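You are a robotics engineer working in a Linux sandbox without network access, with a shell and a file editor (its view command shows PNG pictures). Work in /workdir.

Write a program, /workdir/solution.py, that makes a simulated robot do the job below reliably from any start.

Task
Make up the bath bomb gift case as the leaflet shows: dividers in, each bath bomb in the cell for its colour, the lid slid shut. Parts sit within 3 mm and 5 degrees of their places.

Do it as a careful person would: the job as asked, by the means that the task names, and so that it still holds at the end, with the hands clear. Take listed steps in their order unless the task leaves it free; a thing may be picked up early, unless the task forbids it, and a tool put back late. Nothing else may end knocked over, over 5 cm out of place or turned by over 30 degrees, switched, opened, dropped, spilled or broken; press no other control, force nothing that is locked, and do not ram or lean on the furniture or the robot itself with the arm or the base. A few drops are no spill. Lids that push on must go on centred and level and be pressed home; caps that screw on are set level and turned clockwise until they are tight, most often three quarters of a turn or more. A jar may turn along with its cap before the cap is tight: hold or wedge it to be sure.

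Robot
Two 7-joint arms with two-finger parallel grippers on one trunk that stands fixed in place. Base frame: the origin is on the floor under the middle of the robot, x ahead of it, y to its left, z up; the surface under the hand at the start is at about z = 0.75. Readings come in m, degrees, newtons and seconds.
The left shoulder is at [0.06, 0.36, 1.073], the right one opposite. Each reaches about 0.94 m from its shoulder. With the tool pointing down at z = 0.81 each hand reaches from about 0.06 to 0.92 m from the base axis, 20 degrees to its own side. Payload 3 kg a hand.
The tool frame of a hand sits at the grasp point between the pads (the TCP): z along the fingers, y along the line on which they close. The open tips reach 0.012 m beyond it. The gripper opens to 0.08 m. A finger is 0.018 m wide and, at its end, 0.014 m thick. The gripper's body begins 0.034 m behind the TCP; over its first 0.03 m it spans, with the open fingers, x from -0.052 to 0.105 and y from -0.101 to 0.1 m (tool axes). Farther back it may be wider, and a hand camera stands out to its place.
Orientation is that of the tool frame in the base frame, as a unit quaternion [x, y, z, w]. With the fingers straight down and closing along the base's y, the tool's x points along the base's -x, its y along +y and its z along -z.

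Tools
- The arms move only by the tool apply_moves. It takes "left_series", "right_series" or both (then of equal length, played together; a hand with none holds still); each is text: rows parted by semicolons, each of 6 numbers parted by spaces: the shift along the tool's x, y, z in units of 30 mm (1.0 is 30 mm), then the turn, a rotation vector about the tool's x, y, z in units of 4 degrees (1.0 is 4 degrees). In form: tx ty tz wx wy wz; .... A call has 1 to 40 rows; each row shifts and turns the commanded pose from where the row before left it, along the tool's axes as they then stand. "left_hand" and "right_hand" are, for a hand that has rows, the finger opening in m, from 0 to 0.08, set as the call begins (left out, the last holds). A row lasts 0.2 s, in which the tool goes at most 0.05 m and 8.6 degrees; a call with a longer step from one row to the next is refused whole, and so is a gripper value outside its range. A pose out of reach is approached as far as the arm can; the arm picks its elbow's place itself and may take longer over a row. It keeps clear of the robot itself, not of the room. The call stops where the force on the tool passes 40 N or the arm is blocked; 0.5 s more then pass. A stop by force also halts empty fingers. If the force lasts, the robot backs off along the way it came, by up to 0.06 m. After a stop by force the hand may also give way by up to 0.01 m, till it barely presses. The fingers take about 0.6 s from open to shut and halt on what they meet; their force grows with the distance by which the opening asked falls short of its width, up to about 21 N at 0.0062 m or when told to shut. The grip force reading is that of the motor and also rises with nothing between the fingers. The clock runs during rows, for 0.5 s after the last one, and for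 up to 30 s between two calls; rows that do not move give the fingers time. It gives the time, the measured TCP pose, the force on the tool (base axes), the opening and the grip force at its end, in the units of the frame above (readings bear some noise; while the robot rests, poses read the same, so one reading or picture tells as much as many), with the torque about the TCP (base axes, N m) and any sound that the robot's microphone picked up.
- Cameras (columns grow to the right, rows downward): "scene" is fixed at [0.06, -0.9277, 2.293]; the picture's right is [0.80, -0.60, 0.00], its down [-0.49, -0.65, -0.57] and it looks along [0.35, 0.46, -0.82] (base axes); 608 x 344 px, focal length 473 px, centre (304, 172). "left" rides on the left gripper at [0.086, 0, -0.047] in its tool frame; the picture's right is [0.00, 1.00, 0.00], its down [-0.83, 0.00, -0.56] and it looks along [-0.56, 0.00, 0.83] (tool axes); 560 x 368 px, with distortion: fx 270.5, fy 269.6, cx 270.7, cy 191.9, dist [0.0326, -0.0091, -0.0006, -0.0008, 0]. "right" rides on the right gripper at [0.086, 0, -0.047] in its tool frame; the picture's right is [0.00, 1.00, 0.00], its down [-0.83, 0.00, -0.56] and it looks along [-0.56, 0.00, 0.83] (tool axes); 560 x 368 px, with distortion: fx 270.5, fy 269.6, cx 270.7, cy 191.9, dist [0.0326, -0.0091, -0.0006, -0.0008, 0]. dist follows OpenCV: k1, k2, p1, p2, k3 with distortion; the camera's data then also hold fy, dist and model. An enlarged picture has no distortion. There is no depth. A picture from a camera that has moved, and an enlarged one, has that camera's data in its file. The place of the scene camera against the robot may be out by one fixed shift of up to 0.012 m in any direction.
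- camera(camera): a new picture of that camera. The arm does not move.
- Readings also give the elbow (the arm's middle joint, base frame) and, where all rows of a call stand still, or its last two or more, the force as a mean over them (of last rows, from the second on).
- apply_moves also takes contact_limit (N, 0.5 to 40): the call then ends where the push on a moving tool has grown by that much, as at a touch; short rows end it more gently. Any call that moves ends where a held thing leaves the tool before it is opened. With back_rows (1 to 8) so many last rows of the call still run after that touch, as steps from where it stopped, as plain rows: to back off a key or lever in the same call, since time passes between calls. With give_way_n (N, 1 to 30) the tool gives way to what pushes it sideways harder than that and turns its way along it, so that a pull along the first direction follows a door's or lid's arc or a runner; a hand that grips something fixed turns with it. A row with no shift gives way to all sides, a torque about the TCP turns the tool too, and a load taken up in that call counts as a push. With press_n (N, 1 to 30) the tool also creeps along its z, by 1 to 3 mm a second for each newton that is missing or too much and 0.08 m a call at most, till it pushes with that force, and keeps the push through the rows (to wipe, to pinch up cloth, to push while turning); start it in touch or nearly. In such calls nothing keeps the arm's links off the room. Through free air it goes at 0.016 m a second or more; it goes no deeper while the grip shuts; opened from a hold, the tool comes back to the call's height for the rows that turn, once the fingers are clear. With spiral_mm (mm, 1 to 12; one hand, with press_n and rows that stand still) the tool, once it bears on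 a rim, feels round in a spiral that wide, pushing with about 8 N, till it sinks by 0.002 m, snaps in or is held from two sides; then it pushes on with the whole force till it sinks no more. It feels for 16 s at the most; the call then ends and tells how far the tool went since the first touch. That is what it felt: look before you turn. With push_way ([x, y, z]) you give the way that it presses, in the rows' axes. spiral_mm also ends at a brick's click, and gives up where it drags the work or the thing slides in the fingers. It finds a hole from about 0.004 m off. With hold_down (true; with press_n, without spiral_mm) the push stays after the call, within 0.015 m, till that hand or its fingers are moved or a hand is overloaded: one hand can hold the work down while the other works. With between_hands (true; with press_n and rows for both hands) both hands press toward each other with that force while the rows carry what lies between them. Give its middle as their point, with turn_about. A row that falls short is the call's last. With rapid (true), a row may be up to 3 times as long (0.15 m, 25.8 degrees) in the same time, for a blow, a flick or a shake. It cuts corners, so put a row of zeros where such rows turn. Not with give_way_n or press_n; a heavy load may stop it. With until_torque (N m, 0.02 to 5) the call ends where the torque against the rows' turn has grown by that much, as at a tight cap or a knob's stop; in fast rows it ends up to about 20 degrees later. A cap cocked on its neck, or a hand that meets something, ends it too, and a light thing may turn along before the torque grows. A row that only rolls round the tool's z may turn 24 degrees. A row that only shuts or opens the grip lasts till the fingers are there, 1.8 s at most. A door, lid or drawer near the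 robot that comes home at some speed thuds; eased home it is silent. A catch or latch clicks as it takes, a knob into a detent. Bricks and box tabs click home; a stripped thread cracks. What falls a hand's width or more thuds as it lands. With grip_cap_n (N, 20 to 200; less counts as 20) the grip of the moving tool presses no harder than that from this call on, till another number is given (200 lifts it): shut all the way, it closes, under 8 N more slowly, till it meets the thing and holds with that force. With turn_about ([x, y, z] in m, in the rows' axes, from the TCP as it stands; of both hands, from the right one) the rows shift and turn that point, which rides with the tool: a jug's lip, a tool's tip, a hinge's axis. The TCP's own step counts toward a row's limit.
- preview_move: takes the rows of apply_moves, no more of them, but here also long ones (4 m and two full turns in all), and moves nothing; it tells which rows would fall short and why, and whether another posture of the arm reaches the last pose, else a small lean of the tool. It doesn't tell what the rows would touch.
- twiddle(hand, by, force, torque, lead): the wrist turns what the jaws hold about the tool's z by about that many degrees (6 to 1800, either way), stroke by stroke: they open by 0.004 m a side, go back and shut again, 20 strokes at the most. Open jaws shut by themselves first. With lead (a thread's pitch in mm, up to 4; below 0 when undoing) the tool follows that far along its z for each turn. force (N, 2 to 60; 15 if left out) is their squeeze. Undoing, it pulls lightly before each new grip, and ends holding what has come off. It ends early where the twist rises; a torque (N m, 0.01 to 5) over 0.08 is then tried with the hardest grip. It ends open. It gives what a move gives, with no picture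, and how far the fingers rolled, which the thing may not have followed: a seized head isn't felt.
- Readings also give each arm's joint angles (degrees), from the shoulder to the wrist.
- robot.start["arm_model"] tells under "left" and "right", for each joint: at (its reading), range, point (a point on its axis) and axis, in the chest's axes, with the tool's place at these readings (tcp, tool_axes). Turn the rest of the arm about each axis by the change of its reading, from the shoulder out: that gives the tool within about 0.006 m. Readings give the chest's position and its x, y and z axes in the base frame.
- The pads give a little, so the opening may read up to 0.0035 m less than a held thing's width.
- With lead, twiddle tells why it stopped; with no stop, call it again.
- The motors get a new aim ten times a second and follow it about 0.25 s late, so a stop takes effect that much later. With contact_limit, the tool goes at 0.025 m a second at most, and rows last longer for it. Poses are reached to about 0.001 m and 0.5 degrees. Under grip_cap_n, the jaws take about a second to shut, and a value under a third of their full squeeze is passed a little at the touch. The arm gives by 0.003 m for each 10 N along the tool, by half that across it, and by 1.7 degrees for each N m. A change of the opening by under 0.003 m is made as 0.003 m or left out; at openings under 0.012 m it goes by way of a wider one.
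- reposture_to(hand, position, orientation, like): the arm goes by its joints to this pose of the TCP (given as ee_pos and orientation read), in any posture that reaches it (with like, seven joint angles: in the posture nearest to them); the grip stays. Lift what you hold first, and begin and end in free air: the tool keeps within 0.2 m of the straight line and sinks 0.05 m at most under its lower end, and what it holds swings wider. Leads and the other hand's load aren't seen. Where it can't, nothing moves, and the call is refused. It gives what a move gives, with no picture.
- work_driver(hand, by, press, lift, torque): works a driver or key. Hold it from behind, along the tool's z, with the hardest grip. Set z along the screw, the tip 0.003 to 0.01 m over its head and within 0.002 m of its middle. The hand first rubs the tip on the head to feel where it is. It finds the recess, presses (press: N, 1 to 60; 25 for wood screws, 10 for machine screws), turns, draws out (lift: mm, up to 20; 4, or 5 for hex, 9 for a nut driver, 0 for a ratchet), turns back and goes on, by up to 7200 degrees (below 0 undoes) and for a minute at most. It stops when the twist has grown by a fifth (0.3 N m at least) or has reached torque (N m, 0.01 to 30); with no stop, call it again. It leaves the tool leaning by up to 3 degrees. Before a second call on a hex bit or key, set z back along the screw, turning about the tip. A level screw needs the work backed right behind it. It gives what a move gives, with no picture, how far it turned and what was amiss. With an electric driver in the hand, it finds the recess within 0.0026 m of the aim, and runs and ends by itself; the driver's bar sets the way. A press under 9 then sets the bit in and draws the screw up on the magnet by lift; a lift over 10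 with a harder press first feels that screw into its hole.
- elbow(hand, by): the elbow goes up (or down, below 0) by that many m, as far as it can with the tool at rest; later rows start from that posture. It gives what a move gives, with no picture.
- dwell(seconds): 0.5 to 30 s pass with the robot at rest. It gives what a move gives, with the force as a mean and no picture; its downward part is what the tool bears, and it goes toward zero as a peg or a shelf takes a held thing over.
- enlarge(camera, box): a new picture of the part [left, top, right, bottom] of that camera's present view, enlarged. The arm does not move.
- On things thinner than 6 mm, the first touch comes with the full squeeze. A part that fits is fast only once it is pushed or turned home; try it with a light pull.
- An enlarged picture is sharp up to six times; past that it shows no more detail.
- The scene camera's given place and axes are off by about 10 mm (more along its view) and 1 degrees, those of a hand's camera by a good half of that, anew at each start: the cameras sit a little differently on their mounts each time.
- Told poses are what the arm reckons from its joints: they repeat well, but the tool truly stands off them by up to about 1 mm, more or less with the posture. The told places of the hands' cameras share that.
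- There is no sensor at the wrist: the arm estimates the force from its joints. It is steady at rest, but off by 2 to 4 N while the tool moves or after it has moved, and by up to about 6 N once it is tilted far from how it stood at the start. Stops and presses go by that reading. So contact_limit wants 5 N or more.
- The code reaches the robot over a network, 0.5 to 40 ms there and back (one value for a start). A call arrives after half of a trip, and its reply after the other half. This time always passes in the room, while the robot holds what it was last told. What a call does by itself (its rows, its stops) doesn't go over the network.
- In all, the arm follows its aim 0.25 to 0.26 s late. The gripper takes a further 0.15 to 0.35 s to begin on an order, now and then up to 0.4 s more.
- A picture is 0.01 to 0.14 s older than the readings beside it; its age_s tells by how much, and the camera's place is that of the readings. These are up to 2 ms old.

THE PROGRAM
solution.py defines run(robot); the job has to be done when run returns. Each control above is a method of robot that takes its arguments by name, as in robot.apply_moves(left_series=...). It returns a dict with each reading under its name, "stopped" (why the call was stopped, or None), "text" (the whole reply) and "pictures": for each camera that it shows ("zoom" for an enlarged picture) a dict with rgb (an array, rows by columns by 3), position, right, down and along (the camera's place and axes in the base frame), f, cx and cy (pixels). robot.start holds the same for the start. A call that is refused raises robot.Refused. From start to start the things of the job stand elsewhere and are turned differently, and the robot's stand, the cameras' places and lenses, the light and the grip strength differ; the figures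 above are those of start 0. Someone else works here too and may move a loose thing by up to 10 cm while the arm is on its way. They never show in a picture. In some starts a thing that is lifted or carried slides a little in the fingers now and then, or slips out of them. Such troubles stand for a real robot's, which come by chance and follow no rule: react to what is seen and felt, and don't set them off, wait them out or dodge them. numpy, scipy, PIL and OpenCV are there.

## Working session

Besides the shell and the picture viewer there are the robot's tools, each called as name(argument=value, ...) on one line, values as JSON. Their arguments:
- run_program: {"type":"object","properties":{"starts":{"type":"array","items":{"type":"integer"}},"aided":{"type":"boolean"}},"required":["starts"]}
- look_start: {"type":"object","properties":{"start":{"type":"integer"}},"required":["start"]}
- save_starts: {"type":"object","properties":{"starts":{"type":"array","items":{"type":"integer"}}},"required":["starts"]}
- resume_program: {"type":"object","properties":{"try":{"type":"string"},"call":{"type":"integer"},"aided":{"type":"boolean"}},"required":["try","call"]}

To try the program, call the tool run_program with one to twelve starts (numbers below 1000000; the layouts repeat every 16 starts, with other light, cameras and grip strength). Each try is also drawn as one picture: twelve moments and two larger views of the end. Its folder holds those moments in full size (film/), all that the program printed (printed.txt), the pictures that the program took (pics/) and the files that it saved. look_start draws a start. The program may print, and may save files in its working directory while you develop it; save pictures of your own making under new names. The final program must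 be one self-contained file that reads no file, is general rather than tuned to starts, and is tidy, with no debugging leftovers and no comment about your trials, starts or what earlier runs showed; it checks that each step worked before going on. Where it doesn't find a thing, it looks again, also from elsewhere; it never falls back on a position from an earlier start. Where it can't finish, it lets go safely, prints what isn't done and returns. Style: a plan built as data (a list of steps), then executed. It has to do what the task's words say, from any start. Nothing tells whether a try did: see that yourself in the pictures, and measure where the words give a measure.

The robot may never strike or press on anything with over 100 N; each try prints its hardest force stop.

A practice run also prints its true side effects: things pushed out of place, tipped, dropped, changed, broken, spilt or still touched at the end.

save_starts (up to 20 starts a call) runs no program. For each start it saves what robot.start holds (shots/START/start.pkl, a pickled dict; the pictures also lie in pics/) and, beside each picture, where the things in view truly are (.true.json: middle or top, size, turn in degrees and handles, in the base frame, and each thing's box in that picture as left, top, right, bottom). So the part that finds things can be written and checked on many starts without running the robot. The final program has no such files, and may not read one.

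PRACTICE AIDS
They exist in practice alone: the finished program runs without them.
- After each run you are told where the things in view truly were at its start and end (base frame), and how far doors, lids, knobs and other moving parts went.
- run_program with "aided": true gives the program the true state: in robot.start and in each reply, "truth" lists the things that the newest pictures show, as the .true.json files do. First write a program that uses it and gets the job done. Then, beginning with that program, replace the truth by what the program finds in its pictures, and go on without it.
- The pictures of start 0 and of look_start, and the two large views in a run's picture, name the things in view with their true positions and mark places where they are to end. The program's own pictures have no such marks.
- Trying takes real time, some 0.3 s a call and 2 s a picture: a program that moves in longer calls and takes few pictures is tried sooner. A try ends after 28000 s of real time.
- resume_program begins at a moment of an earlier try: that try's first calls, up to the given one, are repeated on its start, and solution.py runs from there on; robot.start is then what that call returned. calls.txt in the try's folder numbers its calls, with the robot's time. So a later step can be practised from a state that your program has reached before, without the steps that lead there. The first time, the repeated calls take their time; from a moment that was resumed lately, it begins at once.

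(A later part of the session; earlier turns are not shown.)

run_program(starts=[24,25,26,27,28,29,30,31], aided=true)

```text
start 24: the program ran to its end; ended at 44 s after 41 calls; force stops 0; side effects: none; picture: runs/011_start24/film.png
truly, at the start (base frame, m): wooden gift case middle [0.781, 0.014, 0.781], turned -90.0 degrees; long divider middle [0.817, 0.261, 0.77], turned -89.0 degrees; short divider middle [0.873, 0.262, 0.77], turned -89.0 degrees; long divider middle [0.789, 0.261, 0.77], turned -89.0 degrees; short divider middle [0.845, 0.261, 0.77], turned -89.0 degrees; pink bath bomb middle [0.619, -0.164, 0.78], turned -91.0 degrees; pink bath bomb middle [0.618, -0.23, 0.78], turned -91.0 degrees; yellow bath bomb middle [0.618, -0.296, 0.78], turned -91.0 degrees; blue bath bomb middle [0.685, -0.164, 0.78], turned -91.0 degrees; yellow bath bomb middle [0.68, -0.418, 0.772], turned -125.0 degrees; pink bath bomb middle [0.798, -0.415, 0.772], turned 44.0 degrees; blue bath bomb middle [0.751, -0.165, 0.78], turned -91.0 degrees; blue bath bomb middle [0.75, -0.231, 0.78], turned -91.0 degrees; yellow bath bomb middle [0.75, -0.297, 0.78], turned -91.0 degrees; sliding lid middle [0.673, 0.261, 0.782], turned -89.0 degrees; white kit tray middle [0.684, -0.23, 0.759], turned -91.0 degrees
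truly, at the end (base frame, m): wooden gift case middle [0.781, 0.014, 0.781], turned -90.0 degrees; long divider middle [0.817, 0.261, 0.77], turned -89.0 degrees; short divider middle [0.873, 0.262, 0.77], turned -89.0 degrees; long divider middle [0.789, 0.261, 0.77], turned -89.0 degrees; short divider middle [0.845, 0.261, 0.77], turned -89.0 degrees; pink bath bomb middle [0.619, -0.164, 0.78], turned -91.0 degrees; pink bath bomb middle [0.618, -0.23, 0.78], turned -91.0 degrees; yellow bath bomb middle [0.618, -0.296, 0.78], turned -91.0 degrees; blue bath bomb middle [0.685, -0.164, 0.78], turned -91.0 degrees; yellow bath bomb middle [0.68, -0.418, 0.772], turned -125.0 degrees; pink bath bomb middle [0.798, -0.415, 0.772], turned 44.0 degrees; blue bath bomb middle [0.751, -0.165, 0.78], turned -91.0 degrees; blue bath bomb middle [0.75, -0.231, 0.78], turned -91.0 degrees; yellow bath bomb middle [0.75, -0.297, 0.78], turned -91.0 degrees; sliding lid middle [0.673, 0.261, 0.782], turned -89.0 degrees; white kit tray middle [0.684, -0.23, 0.759], turned -91.0 degrees

start 25: the program ran to its end; ended at 51 s after 41 calls; force stops 0; side effects: none; picture: runs/011_start25/film.png
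truly, at the start (base frame, m): wooden gift case middle [0.761, 0.091, 0.781], turned -84.0 degrees; long divider middle [0.815, 0.35, 0.77], turned -92.0 degrees; short divider middle [0.871, 0.348, 0.77], turned -92.0 degrees; long divider middle [0.787, 0.351, 0.77], turned -92.0 degrees; short divider middle [0.843, 0.349, 0.77], turned -92.0 degrees; pink bath bomb middle [0.625, -0.129, 0.78], turned -85.0 degrees; pink bath bomb middle [0.631, -0.195, 0.78], turned -85.0 degrees; yellow bath bomb middle [0.637, -0.261, 0.78], turned -85.0 degrees; blue bath bomb middle [0.691, -0.124, 0.78], turned -85.0 degrees; yellow bath bomb middle [0.697, -0.189, 0.78], turned -85.0 degrees; pink bath bomb middle [0.703, -0.255, 0.78], turned -85.0 degrees; blue bath bomb middle [0.757, -0.118, 0.78], turned -85.0 degrees; blue bath bomb middle [0.763, -0.183, 0.78], turned -85.0 degrees; yellow bath bomb middle [0.708, -0.367, 0.772], turned 83.0 degrees; sliding lid middle [0.671, 0.358, 0.782], turned -92.0 degrees; white kit tray middle [0.697, -0.189, 0.759], turned -85.0 degrees
truly, at the end (base frame, m): wooden gift case middle [0.761, 0.091, 0.781], turned -84.0 degrees; long divider middle [0.815, 0.35, 0.77], turned -92.0 degrees; short divider middle [0.871, 0.348, 0.77], turned -92.0 degrees; long divider middle [0.787, 0.351, 0.77], turned -92.0 degrees; short divider middle [0.843, 0.349, 0.77], turned -92.0 degrees; pink bath bomb middle [0.625, -0.129, 0.78], turned -85.0 degrees; pink bath bomb middle [0.631, -0.195, 0.78], turned -85.0 degrees; yellow bath bomb middle [0.637, -0.261, 0.78], turned -85.0 degrees; blue bath bomb middle [0.691, -0.124, 0.78], turned -85.0 degrees; yellow bath bomb middle [0.697, -0.189, 0.78], turned -85.0 degrees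; pink bath bomb middle [0.703, -0.255, 0.78], turned -85.0 degrees; blue bath bomb middle [0.757, -0.118, 0.78], turned -85.0 degrees; blue bath bomb middle [0.763, -0.183, 0.78], turned -85.0 degrees; yellow bath bomb middle [0.708, -0.367, 0.772], turned 83.0 degrees; sliding lid middle [0.671, 0.358, 0.782], turned -92.0 degrees; grey kit tray middle [0.731, 0.353, 0.761], turned -92.0 degrees

start 26: the program ran to its end; ended at 46 s after 41 calls; force stops 0; side effects: none; picture: runs/011_start26/film.png
truly, at the start (base frame, m): wooden gift case middle [0.802, -0.096, 0.781], turned -92.0 degrees; long divider middle [0.869, 0.165, 0.77], turned -90.0 degrees; short divider middle [0.925, 0.165, 0.77], turned -90.0 degrees; long divider middle [0.841, 0.165, 0.77], turned -90.0 degrees; short divider middle [0.897, 0.165, 0.77], turned -90.0 degrees; pink bath bomb middle [0.648, -0.281, 0.78], turned -89.0 degrees; pink bath bomb middle [0.649, -0.347, 0.78], turned -89.0 degrees; yellow bath bomb middle [0.651, -0.413, 0.78], turned -89.0 degrees; blue bath bomb middle [0.714, -0.28, 0.78], turned -89.0 degrees; yellow bath bomb middle [0.715, -0.346, 0.78], turned -89.0 degrees; pink bath bomb middle [0.725, -0.493, 0.772], turned -154.0 degrees; blue bath bomb middle [0.78, -0.278, 0.78], turned -89.0 degrees; blue bath bomb middle [0.781, -0.344, 0.78], turned -89.0 degrees; yellow bath bomb middle [0.849, -0.512, 0.772], turned 169.0 degrees; sliding lid middle [0.725, 0.168, 0.782], turned -90.0 degrees; grey kit tray middle [0.785, 0.165, 0.761], turned -90.0 degrees
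truly, at the end (base frame, m): wooden gift case middle [0.802, -0.096, 0.781], turned -92.0 degrees; long divider middle [0.869, 0.165, 0.77], turned -90.0 degrees; short divider middle [0.925, 0.165, 0.77], turned -90.0 degrees; long divider middle [0.841, 0.165, 0.77], turned -90.0 degrees; short divider middle [0.897, 0.165, 0.77], turned -90.0 degrees; pink bath bomb middle [0.648, -0.281, 0.78], turned -89.0 degrees; pink bath bomb middle [0.649, -0.347, 0.78], turned -89.0 degrees; yellow bath bomb middle [0.651, -0.413, 0.78], turned -89.0 degrees; blue bath bomb middle [0.714, -0.28, 0.78], turned -89.0 degrees; yellow bath bomb middle [0.715, -0.346, 0.78], turned -89.0 degrees; pink bath bomb middle [0.725, -0.493, 0.772], turned -154.0 degrees; blue bath bomb middle [0.78, -0.278, 0.78], turned -89.0 degrees; blue bath bomb middle [0.781, -0.344, 0.78], turned -89.0 degrees; yellow bath bomb middle [0.849, -0.512, 0.772], turned 169.0 degrees; sliding lid middle [0.725, 0.168, 0.782], turned -90.0 degrees; white kit tray middle [0.715, -0.346, 0.759], turned -89.0 degrees

start 27: the program ran to its end; ended at 47 s after 41 calls; force stops 0; side effects: none; picture: runs/011_start27/film.png
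truly, at the start (base frame, m): wooden gift case middle [0.596, 0.107, 0.781], turned -84.0 degrees; long divider middle [0.669, 0.365, 0.77], turned -90.0 degrees; short divider middle [0.725, 0.365, 0.77], turned -90.0 degrees; long divider middle [0.641, 0.365, 0.77], turned -90.0 degrees; short divider middle [0.697, 0.365, 0.77], turned -90.0 degrees; pink bath bomb middle [0.479, -0.084, 0.78], turned -90.0 degrees; pink bath bomb middle [0.479, -0.15, 0.78], turned -90.0 degrees; yellow bath bomb middle [0.479, -0.216, 0.78], turned -90.0 degrees; blue bath bomb middle [0.545, -0.084, 0.78], turned -90.0 degrees; yellow bath bomb middle [0.545, -0.15, 0.78], turned -90.0 degrees; pink bath bomb middle [0.545, -0.216, 0.78], turned -90.0 degrees; blue bath bomb middle [0.611, -0.084, 0.78], turned -90.0 degrees; blue bath bomb middle [0.611, -0.15, 0.78], turned -90.0 degrees; yellow bath bomb middle [0.639, -0.302, 0.772], turned 48.0 degrees; sliding lid middle [0.525, 0.367, 0.782], turned -90.0 degrees; grey kit tray middle [0.585, 0.365, 0.761], turned -90.0 degrees
truly, at the end (base frame, m): wooden gift case middle [0.596, 0.107, 0.781], turned -84.0 degrees; long divider middle [0.669, 0.365, 0.77], turned -90.0 degrees; short divider middle [0.725, 0.365, 0.77], turned -90.0 degrees; long divider middle [0.641, 0.365, 0.77], turned -90.0 degrees; short divider middle [0.697, 0.365, 0.77], turned -90.0 degrees; pink bath bomb middle [0.479, -0.084, 0.78], turned -90.0 degrees; pink bath bomb middle [0.479, -0.15, 0.78], turned -90.0 degrees; yellow bath bomb middle [0.479, -0.216, 0.78], turned -90.0 degrees; blue bath bomb middle [0.545, -0.084, 0.78], turned -90.0 degrees; yellow bath bomb middle [0.545, -0.15, 0.78], turned -90.0 degrees; pink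 bath bomb middle [0.545, -0.216, 0.78], turned -90.0 degrees; blue bath bomb middle [0.611, -0.084, 0.78], turned -90.0 degrees; blue bath bomb middle [0.611, -0.15, 0.78], turned -90.0 degrees; yellow bath bomb middle [0.639, -0.302, 0.772], turned 48.0 degrees; sliding lid middle [0.525, 0.367, 0.782], turned -90.0 degrees; grey kit tray middle [0.585, 0.365, 0.761], turned -90.0 degrees

start 28: the program ran to its end; ended at 46 s after 41 calls; force stops 0; side effects: none; picture: runs/011_start28/film.png
truly, at the start (base frame, m): wooden gift case middle [0.707, 0.049, 0.781], turned -93.0 degrees; long divider middle [0.769, 0.315, 0.77], turned -90.0 degrees; short divider middle [0.825, 0.315, 0.77], turned -90.0 degrees; long divider middle [0.741, 0.315, 0.77], turned -90.0 degrees; short divider middle [0.797, 0.315, 0.77], turned -90.0 degrees; pink bath bomb middle [0.588, -0.124, 0.78], turned -90.0 degrees; pink bath bomb middle [0.587, -0.19, 0.78], turned -90.0 degrees; yellow bath bomb middle [0.587, -0.256, 0.78], turned -90.0 degrees; blue bath bomb middle [0.654, -0.124, 0.78], turned -90.0 degrees; yellow bath bomb middle [0.718, -0.37, 0.772], turned 145.0 degrees; pink bath bomb middle [0.619, -0.344, 0.772], turned 100.0 degrees; blue bath bomb middle [0.72, -0.125, 0.78], turned -90.0 degrees; blue bath bomb middle [0.719, -0.191, 0.78], turned -90.0 degrees; yellow bath bomb middle [0.719, -0.257, 0.78], turned -90.0 degrees; sliding lid middle [0.625, 0.318, 0.782], turned -90.0 degrees; white kit tray middle [0.653, -0.19, 0.759], turned -90.0 degrees
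truly, at the end (base frame, m): wooden gift case middle [0.707, 0.049, 0.781], turned -93.0 degrees; long divider middle [0.769, 0.315, 0.77], turned -90.0 degrees; short divider middle [0.825, 0.315, 0.77], turned -90.0 degrees; long divider middle [0.741, 0.315, 0.77], turned -90.0 degrees; short divider middle [0.797, 0.315, 0.77], turned -90.0 degrees; pink bath bomb middle [0.588, -0.124, 0.78], turned -90.0 degrees; pink bath bomb middle [0.587, -0.19, 0.78], turned -90.0 degrees; yellow bath bomb middle [0.587, -0.256, 0.78], turned -90.0 degrees; blue bath bomb middle [0.654, -0.124, 0.78], turned -90.0 degrees; yellow bath bomb middle [0.718, -0.37, 0.772], turned 145.0 degrees; pink bath bomb middle [0.619, -0.344, 0.772], turned 100.0 degrees; blue bath bomb middle [0.72, -0.125, 0.78], turned -90.0 degrees; blue bath bomb middle [0.719, -0.191, 0.78], turned -90.0 degrees; yellow bath bomb middle [0.719, -0.257, 0.78], turned -90.0 degrees; sliding lid middle [0.625, 0.318, 0.782], turned -90.0 degrees; grey kit tray middle [0.685, 0.315, 0.761], turned -90.0 degrees

start 29: the program ran to its end; ended at 43 s after 41 calls; force stops 0; side effects: none; picture: runs/011_start29/film.png
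truly, at the start (base frame, m): wooden gift case middle [0.59, 0.109, 0.781], turned -89.0 degrees; long divider middle [0.665, 0.368, 0.77], turned -89.0 degrees; short divider middle [0.721, 0.369, 0.77], turned -89.0 degrees; long divider middle [0.637, 0.367, 0.77], turned -89.0 degrees; short divider middle [0.693, 0.368, 0.77], turned -89.0 degrees; pink bath bomb middle [0.478, -0.07, 0.78], turned -88.0 degrees; pink bath bomb middle [0.48, -0.136, 0.78], turned -88.0 degrees; yellow bath bomb middle [0.482, -0.202, 0.78], turned -88.0 degrees; blue bath bomb middle [0.544, -0.068, 0.78], turned -88.0 degrees; yellow bath bomb middle [0.511, -0.302, 0.772], turned -73.0 degrees; pink bath bomb middle [0.548, -0.2, 0.78], turned -88.0 degrees; blue bath bomb middle [0.61, -0.066, 0.78], turned -88.0 degrees; blue bath bomb middle [0.612, -0.132, 0.78], turned -88.0 degrees; yellow bath bomb middle [0.608, -0.318, 0.772], turned -43.0 degrees; sliding lid middle [0.521, 0.367, 0.782], turned -89.0 degrees; grey kit tray middle [0.581, 0.366, 0.761], turned -89.0 degrees
truly, at the end (base frame, m): wooden gift case middle [0.59, 0.109, 0.781], turned -89.0 degrees; long divider middle [0.665, 0.368, 0.77], turned -89.0 degrees; short divider middle [0.721, 0.369, 0.77], turned -89.0 degrees; long divider middle [0.637, 0.367, 0.77], turned -89.0 degrees; short divider middle [0.693, 0.368, 0.77], turned -89.0 degrees; pink bath bomb middle [0.478, -0.07, 0.78], turned -88.0 degrees; pink bath bomb middle [0.48, -0.136, 0.78], turned -88.0 degrees; yellow bath bomb middle [0.482, -0.202, 0.78], turned -88.0 degrees; blue bath bomb middle [0.544, -0.068, 0.78], turned -88.0 degrees; yellow bath bomb middle [0.511, -0.302, 0.772], turned -73.0 degrees; pink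 bath bomb middle [0.548, -0.2, 0.78], turned -88.0 degrees; blue bath bomb middle [0.61, -0.066, 0.78], turned -88.0 degrees; blue bath bomb middle [0.612, -0.132, 0.78], turned -88.0 degrees; yellow bath bomb middle [0.608, -0.318, 0.772], turned -43.0 degrees; sliding lid middle [0.521, 0.367, 0.782], turned -89.0 degrees; grey kit tray middle [0.581, 0.366, 0.761], turned -89.0 degrees

start 30: the program ran to its end; ended at 43 s after 41 calls; force stops 0; side effects: none; picture: runs/011_start30/film.png
truly, at the start (base frame, m): wooden gift case middle [0.732, -0.102, 0.781], turned -98.0 degrees; long divider middle [0.766, 0.182, 0.77], turned -88.0 degrees; short divider middle [0.822, 0.184, 0.77], turned -88.0 degrees; long divider middle [0.738, 0.182, 0.77], turned -88.0 degrees; short divider middle [0.794, 0.183, 0.77], turned -88.0 degrees; pink bath bomb middle [0.565, -0.306, 0.78], turned -92.0 degrees; pink bath bomb middle [0.562, -0.372, 0.78], turned -92.0 degrees; yellow bath bomb middle [0.56, -0.438, 0.78], turned -92.0 degrees; blue bath bomb middle [0.631, -0.309, 0.78], turned -92.0 degrees; yellow bath bomb middle [0.667, -0.571, 0.772], turned -166.0 degrees; pink bath bomb middle [0.626, -0.441, 0.78], turned -92.0 degrees; blue bath bomb middle [0.697, -0.311, 0.78], turned -92.0 degrees; blue bath bomb middle [0.694, -0.377, 0.78], turned -92.0 degrees; yellow bath bomb middle [0.692, -0.443, 0.78], turned -92.0 degrees; sliding lid middle [0.622, 0.181, 0.782], turned -88.0 degrees; white kit tray middle [0.628, -0.375, 0.759], turned -92.0 degrees
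truly, at the end (base frame, m): wooden gift case middle [0.732, -0.102, 0.781], turned -98.0 degrees; long divider middle [0.766, 0.182, 0.77], turned -88.0 degrees; short divider middle [0.822, 0.184, 0.77], turned -88.0 degrees; long divider middle [0.738, 0.182, 0.77], turned -88.0 degrees; short divider middle [0.794, 0.183, 0.77], turned -88.0 degrees; pink bath bomb middle [0.565, -0.306, 0.78], turned -92.0 degrees; pink bath bomb middle [0.562, -0.372, 0.78], turned -92.0 degrees; yellow bath bomb middle [0.56, -0.438, 0.78], turned -92.0 degrees; blue bath bomb middle [0.631, -0.309, 0.78], turned -92.0 degrees; yellow bath bomb middle [0.667, -0.571, 0.772], turned -166.0 degrees; pink bath bomb middle [0.626, -0.441, 0.78], turned -92.0 degrees; blue bath bomb middle [0.697, -0.311, 0.78], turned -92.0 degrees; blue bath bomb middle [0.694, -0.377, 0.78], turned -92.0 degrees; yellow bath bomb middle [0.692, -0.443, 0.78], turned -92.0 degrees; sliding lid middle [0.622, 0.181, 0.782], turned -88.0 degrees; white kit tray middle [0.628, -0.375, 0.759], turned -92.0 degrees

start 31: the program ran to its end; ended at 47 s after 41 calls; force stops 0; side effects: none; picture: runs/011_start31/film.png
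truly, at the start (base frame, m): wooden gift case middle [0.71, -0.096, 0.781], turned -93.0 degrees; long divider middle [0.768, 0.198, 0.77], turned -87.0 degrees; short divider middle [0.824, 0.201, 0.77], turned -87.0 degrees; long divider middle [0.74, 0.196, 0.77], turned -87.0 degrees; short divider middle [0.796, 0.199, 0.77], turned -87.0 degrees; pink bath bomb middle [0.562, -0.279, 0.78], turned -86.0 degrees; pink bath bomb middle [0.567, -0.345, 0.78], turned -86.0 degrees; yellow bath bomb middle [0.572, -0.41, 0.78], turned -86.0 degrees; blue bath bomb middle [0.628, -0.274, 0.78], turned -86.0 degrees; yellow bath bomb middle [0.619, -0.503, 0.772], turned 127.0 degrees; pink bath bomb middle [0.638, -0.405, 0.78], turned -86.0 degrees; blue bath bomb middle [0.694, -0.269, 0.78], turned -86.0 degrees; blue bath bomb middle [0.699, -0.334, 0.78], turned -86.0 degrees; yellow bath bomb middle [0.749, -0.509, 0.772], turned -70.0 degrees; sliding lid middle [0.624, 0.191, 0.782], turned -87.0 degrees; grey kit tray middle [0.684, 0.193, 0.761], turned -87.0 degrees
truly, at the end (base frame, m): wooden gift case middle [0.71, -0.096, 0.781], turned -93.0 degrees; long divider middle [0.768, 0.198, 0.77], turned -87.0 degrees; short divider middle [0.824, 0.201, 0.77], turned -87.0 degrees; long divider middle [0.74, 0.196, 0.77], turned -87.0 degrees; short divider middle [0.796, 0.199, 0.77], turned -87.0 degrees; pink bath bomb middle [0.562, -0.279, 0.78], turned -86.0 degrees; pink bath bomb middle [0.567, -0.345, 0.78], turned -86.0 degrees; yellow bath bomb middle [0.572, -0.41, 0.78], turned -86.0 degrees; blue bath bomb middle [0.628, -0.274, 0.78], turned -86.0 degrees; yellow bath bomb middle [0.619, -0.503, 0.772], turned 127.0 degrees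; pink bath bomb middle [0.638, -0.405, 0.78], turned -86.0 degrees; blue bath bomb middle [0.694, -0.269, 0.78], turned -86.0 degrees; blue bath bomb middle [0.699, -0.334, 0.78], turned -86.0 degrees; yellow bath bomb middle [0.749, -0.509, 0.772], turned -70.0 degrees; sliding lid middle [0.624, 0.191, 0.782], turned -87.0 degrees; white kit tray middle [0.633, -0.34, 0.759], turned -86.0 degrees
```

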